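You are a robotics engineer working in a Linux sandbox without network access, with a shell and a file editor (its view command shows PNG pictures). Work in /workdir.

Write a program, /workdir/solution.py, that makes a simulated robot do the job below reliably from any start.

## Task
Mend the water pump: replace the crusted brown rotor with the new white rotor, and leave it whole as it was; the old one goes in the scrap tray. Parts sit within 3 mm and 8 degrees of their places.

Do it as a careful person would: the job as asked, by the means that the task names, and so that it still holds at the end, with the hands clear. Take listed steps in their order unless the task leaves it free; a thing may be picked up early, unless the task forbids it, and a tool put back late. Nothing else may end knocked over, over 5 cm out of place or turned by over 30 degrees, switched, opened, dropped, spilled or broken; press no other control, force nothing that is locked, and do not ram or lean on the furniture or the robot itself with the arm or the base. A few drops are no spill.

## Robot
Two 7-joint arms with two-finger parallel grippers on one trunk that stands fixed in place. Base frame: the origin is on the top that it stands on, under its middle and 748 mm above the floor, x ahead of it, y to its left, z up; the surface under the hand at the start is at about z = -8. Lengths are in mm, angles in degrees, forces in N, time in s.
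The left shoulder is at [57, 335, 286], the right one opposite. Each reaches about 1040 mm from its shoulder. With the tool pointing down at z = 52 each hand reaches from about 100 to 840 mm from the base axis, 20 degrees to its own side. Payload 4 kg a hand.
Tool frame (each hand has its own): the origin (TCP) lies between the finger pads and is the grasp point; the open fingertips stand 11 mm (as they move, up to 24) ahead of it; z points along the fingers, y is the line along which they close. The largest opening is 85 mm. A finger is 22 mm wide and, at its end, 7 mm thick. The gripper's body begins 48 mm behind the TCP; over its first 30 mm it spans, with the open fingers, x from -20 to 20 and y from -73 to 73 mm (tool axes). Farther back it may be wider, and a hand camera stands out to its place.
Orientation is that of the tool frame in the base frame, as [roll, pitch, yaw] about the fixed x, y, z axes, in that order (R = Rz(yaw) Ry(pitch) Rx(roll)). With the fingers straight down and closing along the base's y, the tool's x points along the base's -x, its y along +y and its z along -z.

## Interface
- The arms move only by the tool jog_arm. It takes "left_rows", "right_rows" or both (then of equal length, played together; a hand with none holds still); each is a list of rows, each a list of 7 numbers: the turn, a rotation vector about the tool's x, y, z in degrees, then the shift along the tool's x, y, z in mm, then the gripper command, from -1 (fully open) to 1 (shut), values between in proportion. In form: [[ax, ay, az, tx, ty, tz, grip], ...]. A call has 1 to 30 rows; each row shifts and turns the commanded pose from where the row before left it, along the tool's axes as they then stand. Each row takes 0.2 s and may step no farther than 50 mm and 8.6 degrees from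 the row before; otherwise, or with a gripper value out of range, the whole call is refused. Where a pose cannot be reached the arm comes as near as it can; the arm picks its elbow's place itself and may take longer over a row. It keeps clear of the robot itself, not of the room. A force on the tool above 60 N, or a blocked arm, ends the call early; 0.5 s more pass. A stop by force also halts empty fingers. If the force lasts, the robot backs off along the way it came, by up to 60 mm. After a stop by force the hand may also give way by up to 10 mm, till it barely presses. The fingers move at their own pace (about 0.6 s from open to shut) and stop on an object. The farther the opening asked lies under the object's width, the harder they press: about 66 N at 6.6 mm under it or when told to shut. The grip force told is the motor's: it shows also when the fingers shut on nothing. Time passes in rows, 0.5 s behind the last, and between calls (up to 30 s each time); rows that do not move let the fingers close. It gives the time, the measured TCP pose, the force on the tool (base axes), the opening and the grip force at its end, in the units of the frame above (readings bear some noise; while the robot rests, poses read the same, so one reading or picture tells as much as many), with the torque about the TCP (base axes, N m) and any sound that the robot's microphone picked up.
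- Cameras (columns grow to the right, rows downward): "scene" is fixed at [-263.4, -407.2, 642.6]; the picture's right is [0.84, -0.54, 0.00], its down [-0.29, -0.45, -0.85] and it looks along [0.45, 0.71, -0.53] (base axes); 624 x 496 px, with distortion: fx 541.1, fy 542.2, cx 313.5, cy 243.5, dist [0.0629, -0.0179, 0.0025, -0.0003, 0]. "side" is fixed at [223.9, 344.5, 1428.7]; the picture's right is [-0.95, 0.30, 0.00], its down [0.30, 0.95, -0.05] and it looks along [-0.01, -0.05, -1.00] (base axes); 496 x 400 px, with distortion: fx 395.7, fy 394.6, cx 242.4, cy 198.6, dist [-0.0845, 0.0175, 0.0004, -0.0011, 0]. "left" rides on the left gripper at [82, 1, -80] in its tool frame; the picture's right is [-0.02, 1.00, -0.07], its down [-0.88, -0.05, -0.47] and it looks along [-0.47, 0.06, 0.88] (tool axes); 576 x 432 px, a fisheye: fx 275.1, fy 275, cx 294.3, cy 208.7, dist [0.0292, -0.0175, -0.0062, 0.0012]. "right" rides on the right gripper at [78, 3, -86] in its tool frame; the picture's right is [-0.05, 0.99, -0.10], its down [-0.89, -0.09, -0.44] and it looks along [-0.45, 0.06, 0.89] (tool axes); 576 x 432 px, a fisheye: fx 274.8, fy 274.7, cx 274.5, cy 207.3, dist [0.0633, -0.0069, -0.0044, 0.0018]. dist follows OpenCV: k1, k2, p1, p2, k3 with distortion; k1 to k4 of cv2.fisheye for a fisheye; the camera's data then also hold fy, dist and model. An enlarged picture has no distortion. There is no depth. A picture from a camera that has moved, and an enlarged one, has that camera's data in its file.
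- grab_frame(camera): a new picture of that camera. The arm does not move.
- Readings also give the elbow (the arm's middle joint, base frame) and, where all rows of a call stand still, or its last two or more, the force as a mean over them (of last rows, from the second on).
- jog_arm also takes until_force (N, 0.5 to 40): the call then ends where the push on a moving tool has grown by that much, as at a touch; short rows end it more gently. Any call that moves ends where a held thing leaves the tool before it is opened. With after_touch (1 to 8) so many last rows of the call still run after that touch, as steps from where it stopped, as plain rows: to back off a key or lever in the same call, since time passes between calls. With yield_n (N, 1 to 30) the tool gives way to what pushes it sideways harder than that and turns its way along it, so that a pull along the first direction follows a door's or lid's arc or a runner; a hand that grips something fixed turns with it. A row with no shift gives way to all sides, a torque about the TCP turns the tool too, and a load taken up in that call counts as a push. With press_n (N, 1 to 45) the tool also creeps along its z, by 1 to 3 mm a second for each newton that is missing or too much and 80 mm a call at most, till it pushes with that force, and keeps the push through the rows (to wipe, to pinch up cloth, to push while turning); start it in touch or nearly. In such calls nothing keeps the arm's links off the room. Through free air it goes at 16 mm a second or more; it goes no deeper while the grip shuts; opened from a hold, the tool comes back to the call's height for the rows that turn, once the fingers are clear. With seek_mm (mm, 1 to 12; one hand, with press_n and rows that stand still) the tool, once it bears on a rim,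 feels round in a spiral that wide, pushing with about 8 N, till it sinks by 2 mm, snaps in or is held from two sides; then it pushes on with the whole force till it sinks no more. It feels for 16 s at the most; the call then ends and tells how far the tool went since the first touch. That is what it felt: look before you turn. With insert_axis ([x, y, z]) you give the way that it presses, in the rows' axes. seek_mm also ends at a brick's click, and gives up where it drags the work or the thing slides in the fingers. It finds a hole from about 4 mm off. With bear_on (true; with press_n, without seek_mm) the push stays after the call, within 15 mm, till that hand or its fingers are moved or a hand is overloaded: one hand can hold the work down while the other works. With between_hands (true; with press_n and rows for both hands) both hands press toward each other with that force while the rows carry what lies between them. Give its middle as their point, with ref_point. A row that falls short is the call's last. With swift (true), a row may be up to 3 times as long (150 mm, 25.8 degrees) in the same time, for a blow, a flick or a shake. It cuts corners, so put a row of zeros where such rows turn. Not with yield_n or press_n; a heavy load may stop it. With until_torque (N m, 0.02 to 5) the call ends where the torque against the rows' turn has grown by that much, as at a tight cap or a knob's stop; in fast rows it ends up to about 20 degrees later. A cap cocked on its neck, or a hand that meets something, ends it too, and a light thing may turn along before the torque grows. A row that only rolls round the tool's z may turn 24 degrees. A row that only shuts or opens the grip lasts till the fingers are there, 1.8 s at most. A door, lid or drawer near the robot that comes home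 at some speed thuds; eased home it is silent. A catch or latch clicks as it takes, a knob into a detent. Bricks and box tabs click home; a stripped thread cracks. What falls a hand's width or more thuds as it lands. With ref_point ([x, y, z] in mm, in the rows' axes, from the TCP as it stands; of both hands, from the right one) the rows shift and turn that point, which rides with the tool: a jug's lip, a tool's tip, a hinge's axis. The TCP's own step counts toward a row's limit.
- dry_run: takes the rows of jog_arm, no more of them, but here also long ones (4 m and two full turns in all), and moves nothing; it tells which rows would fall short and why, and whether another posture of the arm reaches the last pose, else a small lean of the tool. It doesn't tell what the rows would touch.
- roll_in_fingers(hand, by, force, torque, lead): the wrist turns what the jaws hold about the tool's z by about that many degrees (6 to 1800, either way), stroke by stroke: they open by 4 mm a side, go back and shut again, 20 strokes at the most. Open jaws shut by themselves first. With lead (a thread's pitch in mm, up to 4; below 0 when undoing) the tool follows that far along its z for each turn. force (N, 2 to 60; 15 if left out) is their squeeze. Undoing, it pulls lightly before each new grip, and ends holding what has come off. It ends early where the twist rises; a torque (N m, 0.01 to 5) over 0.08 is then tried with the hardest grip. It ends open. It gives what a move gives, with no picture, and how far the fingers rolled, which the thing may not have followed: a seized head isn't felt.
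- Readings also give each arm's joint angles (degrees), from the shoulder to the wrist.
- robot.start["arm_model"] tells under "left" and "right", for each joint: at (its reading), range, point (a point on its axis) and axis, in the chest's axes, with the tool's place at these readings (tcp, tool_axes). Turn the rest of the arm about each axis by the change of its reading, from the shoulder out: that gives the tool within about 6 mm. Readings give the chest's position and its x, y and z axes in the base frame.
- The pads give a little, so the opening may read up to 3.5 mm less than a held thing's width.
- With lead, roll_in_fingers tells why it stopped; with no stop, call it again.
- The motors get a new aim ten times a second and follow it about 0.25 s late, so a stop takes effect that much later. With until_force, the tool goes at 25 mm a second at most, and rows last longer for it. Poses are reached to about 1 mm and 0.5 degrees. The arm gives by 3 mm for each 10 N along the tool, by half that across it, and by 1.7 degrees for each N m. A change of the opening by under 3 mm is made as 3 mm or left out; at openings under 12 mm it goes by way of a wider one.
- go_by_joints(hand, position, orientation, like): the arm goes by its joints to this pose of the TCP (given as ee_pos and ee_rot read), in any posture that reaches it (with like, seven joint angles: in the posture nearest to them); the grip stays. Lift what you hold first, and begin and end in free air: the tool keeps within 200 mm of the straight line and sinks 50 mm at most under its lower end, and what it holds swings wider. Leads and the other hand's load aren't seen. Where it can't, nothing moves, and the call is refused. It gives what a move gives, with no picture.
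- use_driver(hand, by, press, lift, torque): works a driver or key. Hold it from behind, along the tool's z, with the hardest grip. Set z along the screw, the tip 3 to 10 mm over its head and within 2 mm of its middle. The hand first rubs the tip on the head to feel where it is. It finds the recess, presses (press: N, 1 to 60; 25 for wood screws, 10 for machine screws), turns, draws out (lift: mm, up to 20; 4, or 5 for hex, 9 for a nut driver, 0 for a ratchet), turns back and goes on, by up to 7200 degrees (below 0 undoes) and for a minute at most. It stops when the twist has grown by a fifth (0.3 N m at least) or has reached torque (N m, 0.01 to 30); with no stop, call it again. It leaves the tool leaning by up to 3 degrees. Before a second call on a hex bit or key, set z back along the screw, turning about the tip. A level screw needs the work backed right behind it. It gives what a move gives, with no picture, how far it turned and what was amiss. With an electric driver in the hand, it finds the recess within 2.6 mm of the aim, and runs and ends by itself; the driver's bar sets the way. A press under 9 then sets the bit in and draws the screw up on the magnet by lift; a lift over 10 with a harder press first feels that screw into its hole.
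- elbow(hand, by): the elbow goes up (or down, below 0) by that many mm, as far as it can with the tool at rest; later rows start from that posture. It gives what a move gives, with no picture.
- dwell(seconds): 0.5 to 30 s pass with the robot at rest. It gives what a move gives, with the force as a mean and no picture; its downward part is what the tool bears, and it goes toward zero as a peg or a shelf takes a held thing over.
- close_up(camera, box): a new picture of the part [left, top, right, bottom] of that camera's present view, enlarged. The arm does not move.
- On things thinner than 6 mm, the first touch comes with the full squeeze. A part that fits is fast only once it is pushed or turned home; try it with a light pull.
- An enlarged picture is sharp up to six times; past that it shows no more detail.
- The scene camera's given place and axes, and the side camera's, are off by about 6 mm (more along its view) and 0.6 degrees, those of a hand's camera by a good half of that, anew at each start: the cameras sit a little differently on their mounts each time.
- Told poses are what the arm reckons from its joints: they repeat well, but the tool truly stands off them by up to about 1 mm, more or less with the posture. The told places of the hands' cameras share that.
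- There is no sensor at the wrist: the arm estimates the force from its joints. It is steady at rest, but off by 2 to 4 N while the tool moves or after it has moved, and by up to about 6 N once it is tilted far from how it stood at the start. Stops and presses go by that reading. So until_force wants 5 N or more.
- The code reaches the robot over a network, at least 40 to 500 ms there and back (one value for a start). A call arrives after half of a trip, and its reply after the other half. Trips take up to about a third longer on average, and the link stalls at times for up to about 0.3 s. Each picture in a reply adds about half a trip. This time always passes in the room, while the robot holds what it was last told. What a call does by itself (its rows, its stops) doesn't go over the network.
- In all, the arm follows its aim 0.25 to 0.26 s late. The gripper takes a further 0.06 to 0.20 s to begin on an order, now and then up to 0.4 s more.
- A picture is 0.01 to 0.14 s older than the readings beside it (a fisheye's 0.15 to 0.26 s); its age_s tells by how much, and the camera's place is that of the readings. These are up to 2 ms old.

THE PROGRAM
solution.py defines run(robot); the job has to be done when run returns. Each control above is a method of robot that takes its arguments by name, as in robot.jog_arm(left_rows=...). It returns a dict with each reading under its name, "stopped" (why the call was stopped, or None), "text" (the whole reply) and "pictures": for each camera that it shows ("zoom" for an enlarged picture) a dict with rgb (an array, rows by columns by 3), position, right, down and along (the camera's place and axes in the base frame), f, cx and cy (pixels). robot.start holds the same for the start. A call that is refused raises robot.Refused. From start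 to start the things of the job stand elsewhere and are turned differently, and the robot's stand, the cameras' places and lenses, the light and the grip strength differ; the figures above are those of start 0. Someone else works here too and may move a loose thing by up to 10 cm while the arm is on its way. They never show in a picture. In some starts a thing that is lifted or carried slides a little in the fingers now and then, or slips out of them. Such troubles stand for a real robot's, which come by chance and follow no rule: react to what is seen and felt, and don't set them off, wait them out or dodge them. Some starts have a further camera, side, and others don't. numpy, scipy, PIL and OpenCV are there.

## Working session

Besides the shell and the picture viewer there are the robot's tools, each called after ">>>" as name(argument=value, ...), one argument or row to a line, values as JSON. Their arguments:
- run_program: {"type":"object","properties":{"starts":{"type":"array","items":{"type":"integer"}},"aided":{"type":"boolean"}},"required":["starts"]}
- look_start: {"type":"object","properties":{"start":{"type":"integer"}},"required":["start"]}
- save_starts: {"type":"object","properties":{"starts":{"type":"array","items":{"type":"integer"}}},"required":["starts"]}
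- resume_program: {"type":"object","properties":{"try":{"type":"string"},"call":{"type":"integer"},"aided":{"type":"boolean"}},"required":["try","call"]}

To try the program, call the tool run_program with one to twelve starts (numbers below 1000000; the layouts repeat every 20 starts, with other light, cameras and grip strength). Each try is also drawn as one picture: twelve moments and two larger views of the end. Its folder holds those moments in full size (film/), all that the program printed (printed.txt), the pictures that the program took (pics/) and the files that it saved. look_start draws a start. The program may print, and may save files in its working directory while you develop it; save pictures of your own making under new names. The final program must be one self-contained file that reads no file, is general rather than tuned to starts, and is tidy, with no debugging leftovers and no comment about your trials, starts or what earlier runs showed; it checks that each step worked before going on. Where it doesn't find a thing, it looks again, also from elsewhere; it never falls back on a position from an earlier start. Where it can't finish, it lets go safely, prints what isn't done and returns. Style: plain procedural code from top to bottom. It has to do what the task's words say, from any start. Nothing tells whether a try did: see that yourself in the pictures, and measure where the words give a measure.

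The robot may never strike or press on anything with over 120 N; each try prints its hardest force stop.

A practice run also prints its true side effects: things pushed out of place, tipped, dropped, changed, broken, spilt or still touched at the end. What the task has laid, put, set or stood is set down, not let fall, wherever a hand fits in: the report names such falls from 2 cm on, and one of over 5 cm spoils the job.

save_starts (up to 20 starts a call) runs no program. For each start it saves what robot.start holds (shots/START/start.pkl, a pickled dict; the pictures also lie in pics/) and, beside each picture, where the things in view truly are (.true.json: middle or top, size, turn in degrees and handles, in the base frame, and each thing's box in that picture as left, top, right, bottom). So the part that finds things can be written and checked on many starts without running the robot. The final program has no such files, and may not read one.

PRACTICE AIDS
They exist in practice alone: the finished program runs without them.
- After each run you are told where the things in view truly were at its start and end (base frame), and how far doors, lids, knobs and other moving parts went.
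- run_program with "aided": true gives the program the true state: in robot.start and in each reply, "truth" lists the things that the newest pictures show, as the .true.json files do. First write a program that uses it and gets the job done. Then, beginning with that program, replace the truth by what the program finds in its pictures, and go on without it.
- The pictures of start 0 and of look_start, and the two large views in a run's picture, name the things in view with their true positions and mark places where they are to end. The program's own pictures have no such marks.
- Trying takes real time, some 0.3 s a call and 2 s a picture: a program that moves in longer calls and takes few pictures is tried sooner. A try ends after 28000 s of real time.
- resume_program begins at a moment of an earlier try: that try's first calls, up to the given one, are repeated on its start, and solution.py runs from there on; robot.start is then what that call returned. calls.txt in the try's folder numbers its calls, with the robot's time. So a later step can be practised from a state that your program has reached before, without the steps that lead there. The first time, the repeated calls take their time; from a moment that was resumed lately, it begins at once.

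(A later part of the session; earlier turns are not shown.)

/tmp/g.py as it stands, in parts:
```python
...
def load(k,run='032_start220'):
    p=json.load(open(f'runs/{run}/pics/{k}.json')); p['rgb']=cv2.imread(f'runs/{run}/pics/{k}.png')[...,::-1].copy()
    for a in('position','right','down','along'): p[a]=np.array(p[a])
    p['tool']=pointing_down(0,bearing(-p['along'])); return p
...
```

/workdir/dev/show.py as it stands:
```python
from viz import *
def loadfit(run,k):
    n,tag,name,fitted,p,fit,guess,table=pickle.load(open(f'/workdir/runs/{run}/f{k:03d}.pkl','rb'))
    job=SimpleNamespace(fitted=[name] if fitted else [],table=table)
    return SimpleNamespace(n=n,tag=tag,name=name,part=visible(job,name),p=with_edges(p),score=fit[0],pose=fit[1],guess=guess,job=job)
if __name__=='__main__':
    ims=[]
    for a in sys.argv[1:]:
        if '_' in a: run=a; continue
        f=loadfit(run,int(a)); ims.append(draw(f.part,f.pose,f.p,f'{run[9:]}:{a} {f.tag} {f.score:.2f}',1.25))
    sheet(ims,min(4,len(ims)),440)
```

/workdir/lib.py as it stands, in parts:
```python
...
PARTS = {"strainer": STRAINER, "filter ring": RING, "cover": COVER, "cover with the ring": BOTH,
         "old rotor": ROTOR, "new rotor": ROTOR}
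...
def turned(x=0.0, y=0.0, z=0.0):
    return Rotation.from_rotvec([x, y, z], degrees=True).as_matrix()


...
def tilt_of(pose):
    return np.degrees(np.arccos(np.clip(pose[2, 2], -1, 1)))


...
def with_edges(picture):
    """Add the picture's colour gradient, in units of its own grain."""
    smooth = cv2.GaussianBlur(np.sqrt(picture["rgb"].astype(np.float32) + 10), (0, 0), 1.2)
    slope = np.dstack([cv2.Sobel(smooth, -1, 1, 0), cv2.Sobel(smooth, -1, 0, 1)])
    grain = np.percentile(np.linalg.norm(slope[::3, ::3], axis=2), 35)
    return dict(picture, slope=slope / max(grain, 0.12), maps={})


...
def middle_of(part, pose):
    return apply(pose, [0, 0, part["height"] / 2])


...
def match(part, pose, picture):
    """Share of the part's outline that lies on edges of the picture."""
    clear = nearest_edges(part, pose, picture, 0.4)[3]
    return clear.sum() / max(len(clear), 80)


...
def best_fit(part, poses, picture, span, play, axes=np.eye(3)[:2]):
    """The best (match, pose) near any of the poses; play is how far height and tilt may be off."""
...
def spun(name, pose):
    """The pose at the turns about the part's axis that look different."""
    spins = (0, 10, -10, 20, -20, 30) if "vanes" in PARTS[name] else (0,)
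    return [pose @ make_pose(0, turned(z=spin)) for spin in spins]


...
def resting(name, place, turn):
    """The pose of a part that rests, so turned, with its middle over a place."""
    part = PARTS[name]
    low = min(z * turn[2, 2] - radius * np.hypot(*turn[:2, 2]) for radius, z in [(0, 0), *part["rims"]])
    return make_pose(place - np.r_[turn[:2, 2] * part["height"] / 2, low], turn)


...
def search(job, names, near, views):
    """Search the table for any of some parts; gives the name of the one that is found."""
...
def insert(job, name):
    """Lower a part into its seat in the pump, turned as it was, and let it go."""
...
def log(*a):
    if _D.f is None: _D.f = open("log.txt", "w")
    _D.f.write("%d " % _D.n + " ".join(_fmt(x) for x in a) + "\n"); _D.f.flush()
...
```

View /workdir/runs/034_start254/film.png

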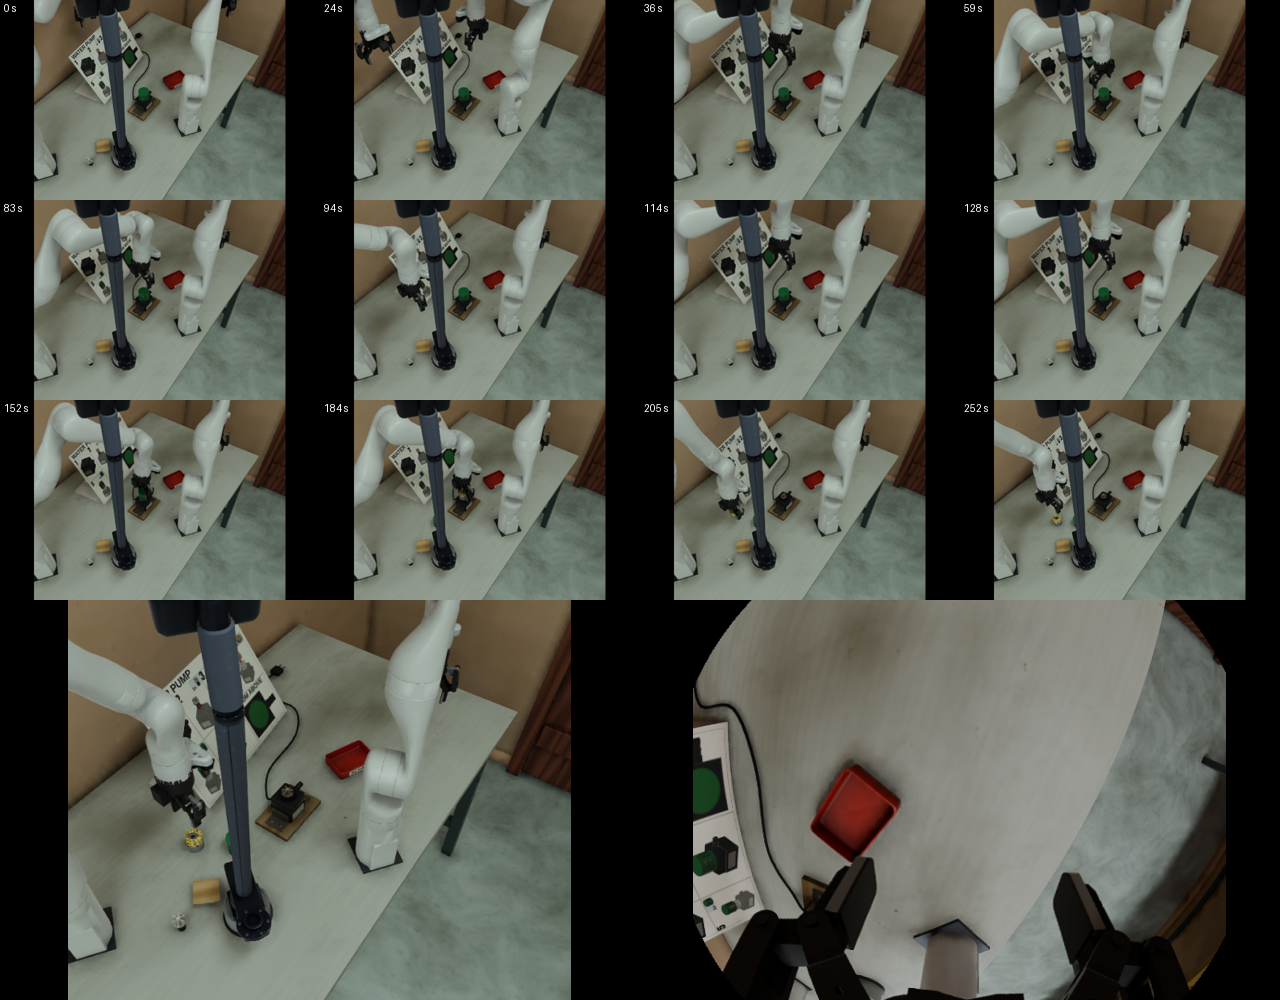

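```bash
cd /workdir && python - <<'EOF'
import glob,re
for f in sorted(glob.glob('runs/0[23]*/log.txt')):
    L=open(f).read().split('\n')
    for i,l in enumerate(L):
        m=re.match(r'(\d+) fit\d+ tipped (.*?) (\d\.\d\d) <(.*?)> d \[(.*?)\]',l)
        if m:
            d=[float(v) for v in m[5].split()]; t=float(m[4].split('t')[-1])
            prev=[x for x in L[max(0,i-4):i] if '. jog' in x]
            g=float(re.search(r' g(\d+\.\d)',prev[-1])[1]) if prev else 0
            w={'strainer':52,'old rotor':25,'new rotor':25}.get(m[2],44)
            if abs(g-w)<4 and (sum(v*v for v in d)**.5>4 or float(m[3])<0.6): print(f[5:17],l[:120])
EOF
```

```text
025_start149 163 fit30 tipped old rotor 0.89 <250.5 -400.7 29.4 y-140 t7.1> d [5.6 -2.0 -3.1]
026_start164 67 fit12 tipped strainer 0.50 <303.0 -191.2 18.7 y-70 t28.0> d [-4.0 15.6 -6.3] TRUE [307.0 -207.0 20.0] -75.00 0
026_start164 73 fit14 tipped strainer 0.46 <300.6 -192.4 18.7 y-72 t26.9> d [-7.3 13.0 -6.6]
026_start164 79 fit16 tipped strainer 0.47 <300.5 -191.9 17.5 y-72 t26.7> d [-7.2 13.3 -7.8]
026_start164 85 fit18 tipped strainer 0.45 <307.1 -189.0 17.0 y-91 t28.0> d [-0.3 16.3 -8.0]
026_start173 106 fit20 tipped cover with the ring 0.56 <271.5 44.4 36.4 y-93 t1.3> d [2.2 3.0 4.6] TRUE [269.0 42.0 51.0] -95.00 0
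027_start176 165 fit28 tipped cover with the ring 0.88 <246.0 -60.0 38.2 y-102 t0.2> d [-0.3 -0.0 5.2] TRUE [246.0 -60.0 56.0] -104.0
028_start180 373 fit109 tipped new rotor 0.50 <58.0 121.3 21.1 y159 t11.0> d [-4.1 0.2 -6.7] TRUE [53.0 121.0 44.0] 112.00 11
030_start208 109 fit20 tipped old rotor 0.84 <133.8 -63.3 30.7 y-81 t1.0> d [-1.1 -0.2 -6.0]
031_start215 75 fit12 tipped strainer 0.79 <246.0 187.9 33.7 y-58 t0.1> d [-0.0 0.5 4.8]
033_start220 347 fit102 tipped strainer 0.89 <244.9 227.6 119.8 y-84 t0.5> d [0.1 0.4 -6.4]
033_start250 64 fit12 tipped strainer 0.77 <242.7 -23.5 34.7 y-88 t0.2> d [0.4 0.7 4.5]
033_start254 108 fit26 tipped cover with the ring 0.92 <237.9 81.8 33.5 y-41 t0.6> d [0.1 -0.0 5.6]
034_start244 353 fit89 tipped strainer 0.84 <85.4 -189.2 44.4 y71 t88.8> d [-3.0 1.3 -8.0]
034_start244 413 fit101 tipped strainer 0.80 <252.9 -64.7 128.8 y-75 t0.4> d [-0.4 -0.0 4.1]
034_start254 106 fit24 tipped cover with the ring 0.87 <218.8 75.7 40.5 y-41 t0.8> d [0.1 -0.3 12.8]
```

```bash
cd /workdir && ./L 034_start268 140 260 200 | grep -v -E "^[0-9]+ +\. " | head -90
```

```text
140 fit31 sight old rotor 0.81 <148.3 -82.4 10.7 y132 t81.0> d [-1.6 -3.9 -0.0]
140 fit32 tipped old rotor 0.80 <148.3 -82.5 10.4 y132 t80.0> d [-1.6 -3.9 -0.3]
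144 tray [130.4 -63.9 57.7 51.9 42.7]
144 STEP close_pump
148 fit33 sight new rotor 0.15 <137.7 241.7 -2.4 y9 t0.0> d [-9.4 -10.1 0.0]
148 fit34 tipped new rotor 0.17 <138.1 251.0 10.2 y30 t6.0> d [-9.1 -0.8 12.6]
148 MISHAP the new rotor isn't where it was
148 STEP close_pump
150   .dry right hand would fall short: row 16, 17, 18, 19, 20 (row 16: the arm would meet the other arm; short by 0.0 mm and 6.0 degrees; another posture of the arm reaches the last pose)
154 fit35 identify new rotor 0.81 <92.7 243.6 -2.5 y32 t0.0> d [-19.4 0.4 0.1]
159 fit36 sight new rotor 0.88 <92.5 243.4 -2.5 y32 t0.0> d [-0.2 -0.2 0.0]
159 fit37 tipped new rotor 0.90 <93.2 242.7 -1.7 y32 t0.2> d [0.5 -0.9 0.8]
163 fit38 sight new rotor 0.83 <92.6 243.2 -2.5 y32 t0.0> d [0.1 -0.2 0.0]
163 fit39 tipped new rotor 0.89 <93.1 242.8 -2.2 y32 t0.2> d [0.6 -0.6 0.3]
170 DEV DROP new rotor <142.5 109.5 96.6 y36 t156.2>
170 MISHAP the new rotor left the fingers
170 STEP close_pump
192 fit53 identify new rotor 0.56 <218.3 248.4 19.5 y86 t81.9> d [-40.1 -2.6 10.1]
196 fit57 identify new rotor 0.57 <213.3 279.8 19.2 y77 t81.2> d [-39.1 -8.7 9.7]
209 fit68 inspect new rotor 0.32 <216.6 282.8 19.2 y89 t81.2> d [3.2 2.9 -0.0]
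209 fit69 leaning new rotor 0.52 <215.2 290.8 43.8 y102 t92.9> d [1.9 11.0 24.6]
212 fit70 inspect new rotor 0.27 <221.2 253.7 19.3 y95 t81.9> d [3.0 5.3 -0.2]
212 fit71 leaning new rotor 0.37 <208.0 244.9 23.4 y110 t100.6> d [-10.3 -3.5 3.9]
218 fit76 identify new rotor 0.51 <269.1 6.5 8.6 y-94 t85.3> d [-40.9 30.9 11.2]
226 fit83 identify new rotor 0.52 <5.1 67.5 8.9 y169 t86.3> d [-8.5 -45.4 11.5]
227 fit84 identify new rotor 0.51 <-7.1 65.8 9.2 y172 t86.9> d [18.9 -25.4 11.7]
```

```bash
cd /workdir && grep -E "identify|inspect|leaning|look|DROP|MISHAP" runs/034_start270/log.txt | awk '{ if ($0 ~ /<1[67][0-9]\.[0-9] -2[234][0-9]/ || $0 ~ /DROP|MISHAP/) print prev "\n" $0; prev=$0 }' | cut -c1-150 | head -60
```

```text
55 fit9 inspect new rotor 0.85 <150.2 269.6 -3.3 y-18 t0.0> d [0.2 -0.2 -0.0]
114 DEV DROP old rotor <202.1 -208.7 94.5 y40 t169.3>
114 DEV DROP old rotor <202.1 -208.7 94.5 y40 t169.3>
114 MISHAP the old rotor left the fingers
393 fit241 identify old rotor 0.35 <521.5 339.4 -3.6 y-146 t0.0> d [-4.5 -6.5 0.1]
393 MISHAP the old rotor is nowhere to be seen
```

```bash
cd /workdir && grep spots runs/034_start268/log.txt | cut -c1-170 | sed -n 3,30p; grep spots runs/034_start270/log.txt | cut -c1-170 | sed -n 1,8p; ./L 034_start270 114 135 160; ls runs/034_start268/map*; python - <<'EOF'
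import cv2,glob,numpy as np
ims=[cv2.imread(f)[130:460,180:620] for f in sorted(glob.glob('/workdir/runs/034_start268/map*'))[3:9]]
cv2.imwrite('/workdir/pics/m.png',np.vstack([np.hstack(ims[:3]),np.hstack(ims[3:])]))
EOF
```

```text
153 spots [112.1 243.2 0.1] [112.1 243.2 4.7] [171.5 237.3 5.6] [165.6 274.8 5.6] [162.4 192.3 6.2] [143.0 314.8 6.3]
175 spots [157.9 62.8 -12.0] [162.4 192.3 6.7] [204.1 178.6 6.9] [198.9 205.1 7.2] [245.6 185.2 7.6] [171.5 237.3 7.6]
188 spots [267.8 117.6 -4.5] [337.2 214.0 8.4] [360.3 152.3 8.4] [258.4 251.0 8.7] [383.5 67.5 8.9] [143.0 314.8 9.1]
233 spots [266.1 82.1 -7.3] [322.0 3.1 -2.8] [162.0 55.1 -0.7] [187.1 -87.5 0.3] [127.1 -37.2 8.0] [156.0 -55.5 8.3]
249 spots [153.4 47.2 5.0] [-33.6 -417.4 11.3] [-35.5 -373.1 15.7] [180.4 -452.1 20.6] [240.2 -434.8 21.5]
258 spots [266.7 144.8 -7.6] [185.7 2.1 -7.1] [315.0 65.7 -4.6] [139.4 36.8 -4.4] [162.5 75.4 6.2] [293.7 278.0 8.5]
272 spots [107.4 582.9 20.9]
279 spots [272.8 79.1 0.9] [328.7 5.9 5.3] [351.8 185.1 9.1] [405.8 208.3 9.6] [440.5 117.7 10.0] [201.5 -75.1 10.1]
299 spots [261.0 129.3 11.4] [509.7 -11.4 13.3] [316.9 231.4 14.9] [147.5 273.9 16.3] [165.6 274.8 16.3] [212.0 262.9 16.4]
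317 spots [23.5 126.7 -11.0] [71.7 248.2 -5.9] [21.6 248.2 -3.3] [35.1 169.1 -0.5] [46.7 211.5 9.8] [-61.3 -222.3 11.8]
331 spots [467.1 303.8 12.4] [605.9 -20.1 13.6] [640.6 -66.4 14.6] [710.0 111.0 15.3] [380.3 344.2 19.3] [492.2 122.5 19.4]
344 spots [132.2 -339.6 8.0] [91.7 -399.4 9.2] [70.5 -684.7 11.8] [141.9 -463.0 15.4] [432.9 -428.3 17.2] [415.6 -534.3 18.0]
357 spots [546.3 387.3 13.8] [529.0 443.3 14.2] [494.2 489.6 14.4] [698.8 186.7 15.2] [650.5 491.5 16.7] [642.8 549.4 17.3]
376 spots [325.1 29.8 5.0] [519.8 135.8 10.2] [542.9 130.0 12.0] [562.2 126.2 12.2] [258.4 251.0 16.7] [252.5 288.6 17.2]
398 spots [574.9 779.7 19.5]
402 spots [365.1 293.1 13.6] [219.9 347.2 18.0] [261.5 333.5 18.1] [484.6 110.0 18.3] [261.0 129.3 19.4] [318.9 231.4 23.0]
423 spots [180.5 -91.8 8.3] [127.1 -37.2 16.0] [156.0 -55.5 16.3] [133.8 -90.6 17.0] [104.9 -72.4 24.7] [377.1 74.0 24.7]
440 spots [483.5 -484.8 17.7] [-42.7 -658.3 17.8] [290.8 -617.8 17.9] [551.0 -479.0 18.3] [604.9 -452.1 18.5] [128.9 -606.3 18.7]
50 spots [154.4 271.6 -2.4] [268.1 138.6 1.9]
118 spots [345.2 -113.2 -4.3] [277.7 -38.1 -4.1] [221.5 -215.7 5.4] [195.7 -184.7 5.5] [194.0 -238.6 5.6] [168.2 -207.6 5.7]
148 spots [358.4 1.7 9.2] [279.4 125.1 15.9]
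156 spots [136.7 -377.3 8.2] [314.1 -568.2 17.2]
164 spots [413.9 79.0 10.5] [439.0 -117.7 12.1] [626.0 -136.9 12.8] [527.6 -140.8 12.9] [385.0 275.7 12.9]
175 spots [-7.5 -586.4 12.3] [44.6 -634.5 15.7] [46.5 -769.5 19.4] [114.0 -678.9 23.5] [-98.1 -806.1 24.8]
186 spots [272.4 -42.9 4.2] [309.0 105.6 5.6] [135.5 -359.0 5.9] [270.5 130.6 7.1] [197.5 45.5 10.1] [238.6 54.3 10.3]
206 spots [-64.6 -302.6 -0.1] [-64.6 -302.6 9.7] [-47.2 -358.5 9.8] [-51.1 -345.0 10.0] [201.0 130.1 11.8] [-1.0 -599.5 19.9]
114   . jog r t177 1 <202.1 -208.7 94.5 y40 t169.3> g13.2 q3=12 q7=7 e15 
114 DEV DROP old rotor <202.1 -208.7 94.5 y40 t169.3>
114 MISHAP the old rotor left the fingers
114 STEP scrap_old_rotor
115   . jog r t179 7 <202.3 -208.3 149.6 y40 t169.3> g13.2 q3=13 q7=2 e5 
117   . jog r t184 13 <244.8 -165.5 306.0 y11 t179.7> g13.2 q3=6 q7=-32 e12 

runs/034_start268/map047.png
runs/034_start268/map108.png
runs/034_start268/map153.png
runs/034_start268/map175.png
runs/034_start268/map188.png
runs/034_start268/map233.png
runs/034_start268/map249.png
runs/034_start268/map258.png
runs/034_start268/map272.png
runs/034_start268/map279.png
runs/034_start268/map299.png
runs/034_start268/map317.png
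runs/034_start268/map331.png
runs/034_start268/map344.png
runs/034_start268/map357.png
runs/034_start268/map376.png
runs/034_start268/map398.png
runs/034_start268/map402.png
runs/034_start268/map423.png
runs/034_start268/map440.png
```

View /workdir/pics/m.png

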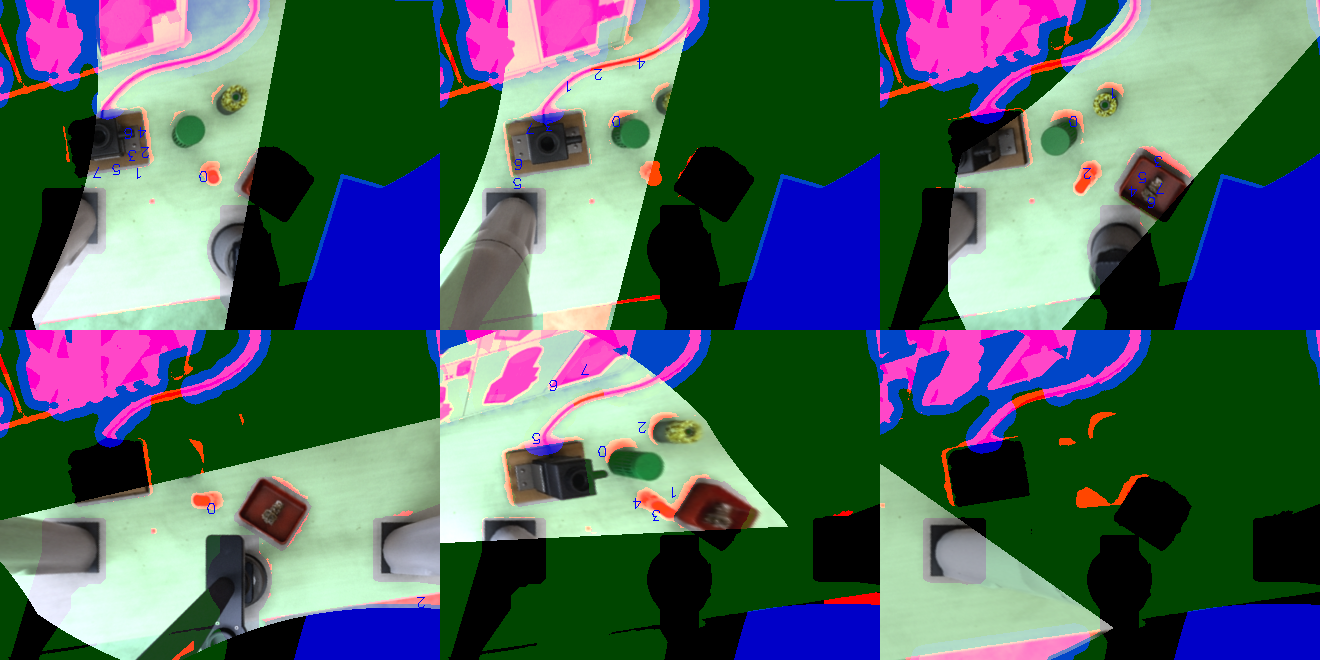

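```bash
cd /workdir && grep -E "^(175|176|119|12[0-5]) " runs/034_start268/log.txt | grep -E "^17" | cut -c1-150;  grep -E "^(119|12[0-5]) " runs/034_start270/log.txt | cut -c1-150; python - <<'EOF'
import pickle,glob,cv2,numpy as np
ims=[]
for run,ns in (('034_start268',(176,236,250)),('034_start270',(121,122,123,124))):
    for f in sorted(glob.glob(f'/workdir/runs/{run}/f*.pkl')):
        d=pickle.load(open(f,'rb'))
        if d[0] in ns: ims.append(cv2.resize(d[4]['rgb'][...,::-1],(400,400)))
ims=(ims+[ims[0]*0]*8)[:8]
cv2.imwrite('/workdir/pics/m.png',np.vstack([np.hstack(ims[:4]),np.hstack(ims[4:])]))
EOF
```

```text
175 spots [157.9 62.8 -12.0] [162.4 192.3 6.7] [204.1 178.6 6.9] [198.9 205.1 7.2] [245.6 185.2 7.6] [171.5 237.3 7.6]
176 scores [30.4 32.0]
176 fit40 identify new rotor 0.32 <162.9 26.8 6.7 y172 t80.8> d [5.0 -36.0 9.3]
119 scores [30.1 44.1]
119 scores look [11.6 22.7 31.0]
119 fit20 identify old rotor 0.44 <345.0 -116.3 5.9 y59 t81.7> d [-0.2 -3.0 9.5]
120 scores [33.2 44.4]
120 scores look [-16.1 22.7 4.9]
120 fit21 identify old rotor 0.33 <269.1 -34.0 -3.7 y-135 t0.0> d [-8.6 4.0 -0.1]
121 scores [25.7 35.9]
121 fit22 identify old rotor 0.36 <211.5 -200.8 10.1 y-34 t82.3> d [-10.0 14.9 9.8]
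122 scores [25.8 32.7]
122 fit23 identify old rotor 0.33 <204.1 -192.1 9.3 y56 t80.2> d [8.4 -7.4 8.9]
123 scores [32.5 44.2]
123 scores look [64.2 4.7 12.7]
123 fit24 identify old rotor 0.32 <189.0 -227.5 0.5 y-114 t0.0> d [-5.1 11.0 0.1]
124 scores [32.6 36.7]
124 fit25 identify old rotor 0.37 <151.5 -198.1 9.7 y-93 t81.0> d [-16.7 9.5 9.3]
125 scores [16.4 22.8]
125 fit26 identify old rotor 0.23 <389.4 -121.3 4.6 y83 t78.4> d [-21.3 -25.4 8.2]
```

View /workdir/pics/m.png

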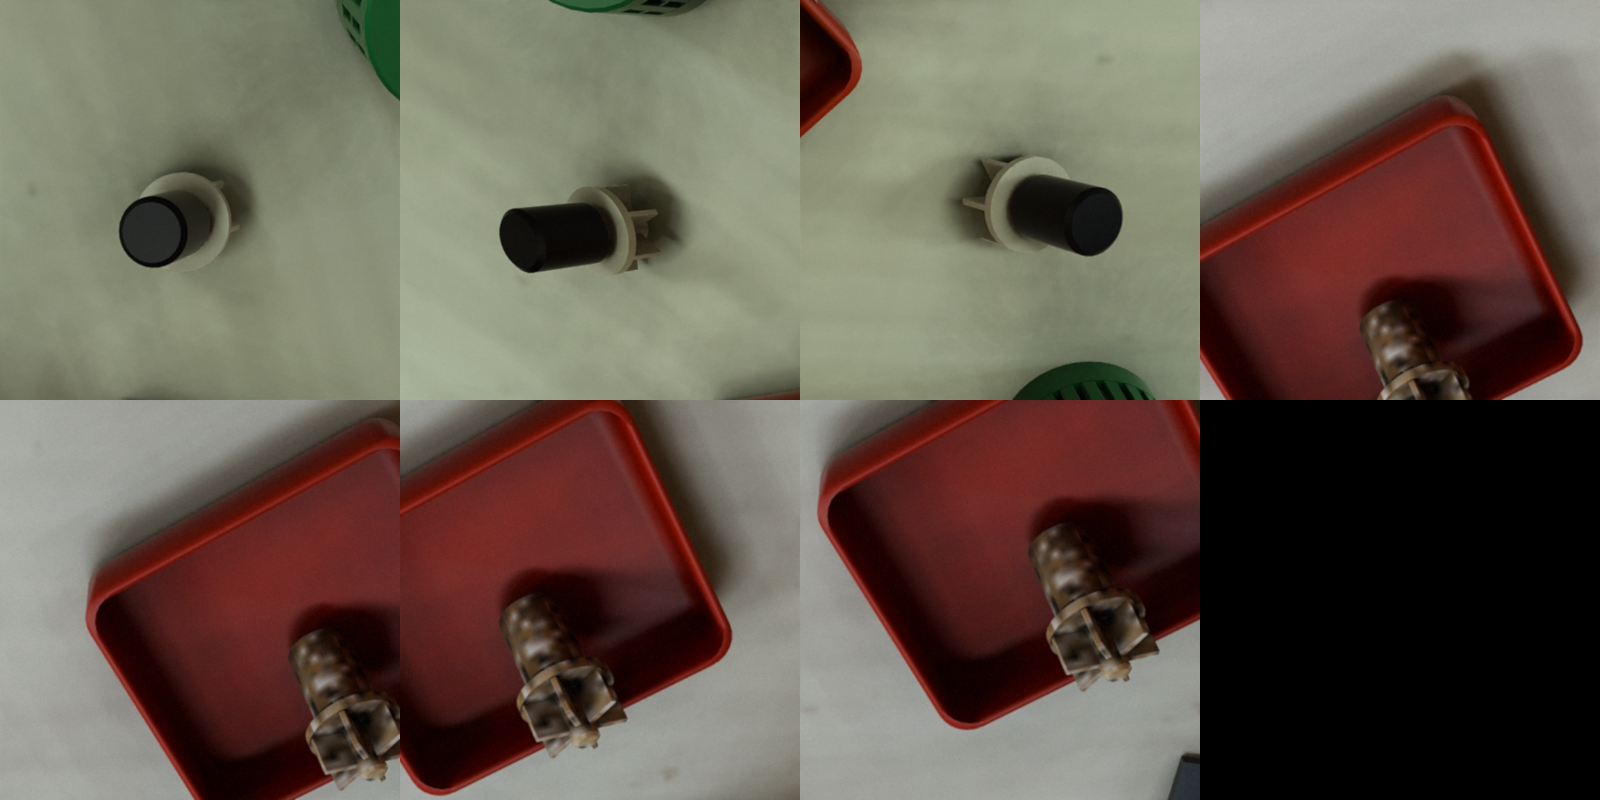

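```bash
cd /workdir && cat > /tmp/t.py <<'EOF'
import sys; sys.path.insert(0,'/workdir')
from lib import *
import glob,time
for run,cs in (('034_start268',{176:(157.9,62.8,0),236:(162,55,0),250:(153.4,47.2,0)}),('034_start270',{123:(194,-238.6,4),124:(168.2,-207.6,4)})):
    for f in sorted(glob.glob(f'/workdir/runs/{run}/f*.pkl')):
        d=pickle.load(open(f,'rb'))
        if d[0] in cs:
            pic=with_edges(d[4]); place=np.array(cs[d[0]])+[0,0,d[7]]; name=d[2]; part=PARTS[name]
            for tilt in (25,30,35,40,45,50,81,157):
                t=time.time()
                poses=[resting(name,place,turned(z=h)@turned(y=tilt)) for h in np.arange(0,360,5/np.sin(np.radians(tilt)))]
                play=(1,3)
                s,p=best_fit(part, spun(name, best_fit(part, poses, pic, 21, play)[1]), pic, 2, play)
                print(run,d[0],tilt,'%.2f'%s,middle_of(part,p).round(),'t%.0f'%tilt_of(p),'%.1fs'%(time.time()-t))
EOF
python /tmp/t.py; grep -E "DROP|MISHAP|inspect|sight new|leaning|calibrated" runs/034_start255/log.txt | cut -c1-250 | sed -n 1,90p
```

```text
034_start268 176 25 0.40 [152.  61.  22.] t24 1.5s
034_start268 176 30 0.40 [149.  61.  22.] t28 1.2s
034_start268 176 35 0.35 [149.  61.  22.] t31 1.3s
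034_start268 176 40 0.34 [153.  62.  21.] t42 1.4s
034_start268 176 45 0.36 [153.  63.  20.] t47 1.5s
034_start268 176 50 0.34 [154.  62.  19.] t46 1.7s
034_start268 176 81 0.28 [148.  47.  10.] t81 1.9s
034_start268 176 157 0.75 [150.  61.  21.] t158 0.8s
034_start268 236 25 0.38 [169.  51.  23.] t20 1.5s
034_start268 236 30 0.38 [167.  52.  22.] t27 1.1s
034_start268 236 35 0.31 [163.  53.  22.] t35 1.2s
034_start268 236 40 0.32 [178.  44.  21.] t43 1.4s
034_start268 236 45 0.31 [175.  39.  21.] t44 1.5s
034_start268 236 50 0.31 [178.  42.  19.] t51 1.6s
034_start268 236 81 0.40 [145.  64.  10.] t79 1.8s
034_start268 236 157 0.73 [150.  61.  20.] t157 0.9s
034_start268 250 25 0.37 [152.  45.  23.] t26 1.6s
034_start268 250 30 0.37 [152.  45.  22.] t28 1.2s
034_start268 250 35 0.33 [149.  54.  22.] t36 1.3s
034_start268 250 40 0.29 [151.  53.  21.] t41 1.4s
034_start268 250 45 0.33 [151.  57.  20.] t49 1.6s
034_start268 250 50 0.33 [151.  57.  19.] t49 1.6s
034_start268 250 81 0.39 [154.  66.  11.] t77 1.8s
034_start268 250 157 0.77 [150.  60.  20.] t158 0.8s
034_start270 123 25 0.76 [ 172. -232.   26.] t33 1.5s
034_start270 123 30 0.75 [ 173. -232.   26.] t34 1.1s
034_start270 123 35 0.73 [ 173. -232.   26.] t35 1.2s
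034_start270 123 40 0.75 [ 173. -232.   26.] t34 1.4s
034_start270 123 45 0.74 [ 172. -232.   24.] t34 1.5s
034_start270 123 50 0.45 [ 174. -230.   23.] t46 1.6s
034_start270 123 81 0.45 [ 172. -256.   14.] t85 1.7s
034_start270 123 157 0.55 [ 190. -226.   24.] t155 0.8s
034_start270 124 25 0.35 [ 190. -225.   25.] t25 1.5s
034_start270 124 30 0.34 [ 164. -228.   25.] t30 1.1s
034_start270 124 35 0.77 [ 172. -232.   25.] t34 1.3s
034_start270 124 40 0.47 [ 174. -231.   24.] t41 1.4s
034_start270 124 45 0.47 [ 175. -231.   23.] t45 1.5s
034_start270 124 50 0.47 [ 176. -229.   23.] t54 1.6s
034_start270 124 81 0.36 [ 159. -220.   14.] t81 1.8s
034_start270 124 157 0.48 [ 188. -227.   23.] t156 0.8s
39 calibrated right [-1.2 4.5 -2.8 0.2 -0.0 0.0 -2.3 -1.6] [-0.0 0.1 -0.2 0.0 -0.2 -0.1 -0.0 0.0 -0.0 0.0 0.1 0.3]
128 DEV DROP old rotor <244.8 -39.5 151.8 y39 t177.6>
128 MISHAP the old rotor left the fingers
142 fit26 inspect old rotor 0.77 <229.8 32.1 79.4 y17 t72.9> d [0.4 1.4 -0.8]
142 fit27 leaning old rotor 0.76 <229.8 32.1 79.1 y17 t73.1> d [0.3 1.4 -1.1]
164 calibrated left [-2.0 -2.9 4.7 -0.0 -0.0 0.1 -1.0 -0.3] [-0.0 0.0 -0.0 0.1 -0.2 0.1 -0.0 -0.2 0.5 -0.1 0.5 -1.2]
206 fit39 sight new rotor 0.87 <140.5 221.7 -5.3 y31 t0.0> d [-0.1 0.9 0.0]
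210 fit41 sight new rotor 0.90 <140.7 221.7 -5.3 y31 t0.0> d [0.2 0.0 0.0]
216 DEV DROP new rotor <187.4 128.1 152.2 y132 t179.7>
216 MISHAP the new rotor left the fingers
244 fit62 inspect new rotor 0.80 <221.7 184.0 3.7 y163 t80.6> d [-0.3 0.7 -0.6]
244 fit63 leaning new rotor 0.79 <221.6 184.0 3.2 y163 t80.3> d [-0.3 0.6 -1.1]
247 MISHAP the strainer isn't where it was
256 fit67 sight new rotor 0.50 <222.0 184.0 3.7 y164 t80.6> d [0.3 -0.1 -0.0]
256 MISHAP the new rotor isn't where it was
267 fit71 inspect new rotor 0.78 <222.0 184.1 4.8 y165 t81.3> d [-0.0 0.5 -0.0]
267 fit72 leaning new rotor 0.81 <221.7 184.1 3.2 y163 t80.3> d [-0.3 0.5 -1.6]
270 fit73 sight new rotor 0.52 <222.3 183.7 4.8 y166 t81.3> d [0.3 -0.4 -0.0]
270 MISHAP the new rotor isn't where it was
353 fit128 inspect new rotor 0.80 <221.6 184.4 4.9 y165 t81.2> d [-0.2 0.6 0.1]
356 fit129 sight new rotor 0.53 <222.7 183.5 4.9 y165 t81.2> d [1.1 -0.8 -0.0]
356 MISHAP the new rotor isn't where it was
454 fit199 inspect new rotor 0.81 <221.1 184.2 3.7 y16 t80.1> d [-0.7 0.2 -0.8]
457 fit200 sight new rotor 0.50 <221.7 183.8 3.7 y18 t80.1> d [0.6 -0.4 -0.0]
457 MISHAP the new rotor isn't where it was
647 MISHAP stopped in row 2 (left hand): the arm was blocked (hand on something outside); the commanded pose is now the measured one
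800 MISHAP stopped in row 2 (left hand): the arm was blocked (hand on something outside); the commanded pose is now the measured one
878 fit475 inspect new rotor 0.82 <222.1 184.5 3.9 y17 t79.8> d [-0.3 0.6 -0.3]
882 fit476 sight new rotor 0.84 <221.7 184.0 3.9 y17 t79.8> d [-0.4 -0.5 0.0]
886 fit478 sight new rotor 0.77 <221.7 183.8 3.9 y17 t79.8> d [-0.0 -0.2 0.0]
894 fit480 sight new rotor 0.76 <404.9 -285.5 39.0 y-153 t80.9> d [0.3 0.4 0.0]
906 fit482 sight new rotor 0.89 <403.8 -286.7 3.8 y-152 t81.0> d [-2.1 -2.0 0.0]
910 fit484 sight new rotor 0.86 <403.7 -286.5 3.8 y-152 t81.0> d [-0.2 0.2 -0.0]
922 fit486 sight new rotor 0.88 <67.7 126.4 30.4 y174 t0.4> d [0.0 0.2 0.0]
934 fit488 sight new rotor 0.89 <67.2 126.6 -5.4 y174 t0.0> d [-0.8 0.6 0.0]
938 fit490 sight new rotor 0.90 <67.1 126.5 -5.4 y174 t0.0> d [-0.1 -0.1 0.0]
944 fit491 sight new rotor 0.87 <240.1 25.4 94.4 y105 t0.3> d [0.8 -0.2 -0.0]
```

```bash
cd /workdir && ./L 034_start255 630 650 200 | grep -E "^[0-9]+ +\. "; ./L 034_start255 785 803 200 | grep -E "^[0-9]+ +\. "; cd dev; python show.py 034_start255 67 71
```

```text
644   . jog l t1356 21 <592.4 258.7 306.2 y-23 t175.8> g43.3 q3=-33 q7=4 e76 
645   . jog l t1357 2 <581.1 264.6 318.6 y-24 t176.8> g43.3 q3=-32 q7=4 e72 
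646   . jog l t1358 2 <582.6 263.3 317.3 y-24 t178.1> g43.3 q3=-31 q7=5 e70 stopped in row 2 (left hand): the arm was blocked (hand on something outside)
647   . jog l t1359 1 <578.6 263.3 319.7 y-24 t176.0> g43.3 q3=-30 q7=4 e68 
648   . go_ r t1363 0 <411.8 -298.3 303.7 y5 t179.2> g65.9 q3=4 q7=2 e2 
650   . jog r t1367 18 <221.6 184.6 301.8 y72 t179.5> g65.9 q3=-28 q7=-11 e66 
791   . jog l t1706 15 <215.7 591.1 304.5 y59 t180.0> g43.3 q3=-0 q7=0 e5 
798   . jog l t1722 16 <556.8 340.4 301.3 y4 t176.0> g43.3 q3=-29 q7=-12 e65 
799   . jog l t1723 2 <545.7 337.8 315.6 y2 t177.8> g43.3 q3=-28 q7=-11 e63 stopped in row 2 (left hand): the arm was blocked (hand on something outside)
800   . jog l t1724 2 <554.6 340.3 300.9 y3 t177.7> g43.3 q3=-28 q7=-12 e63 
802   . jog r t1728 11 <220.7 184.5 304.3 y73 t179.8> g65.9 q3=1 q7=0 e4 
```

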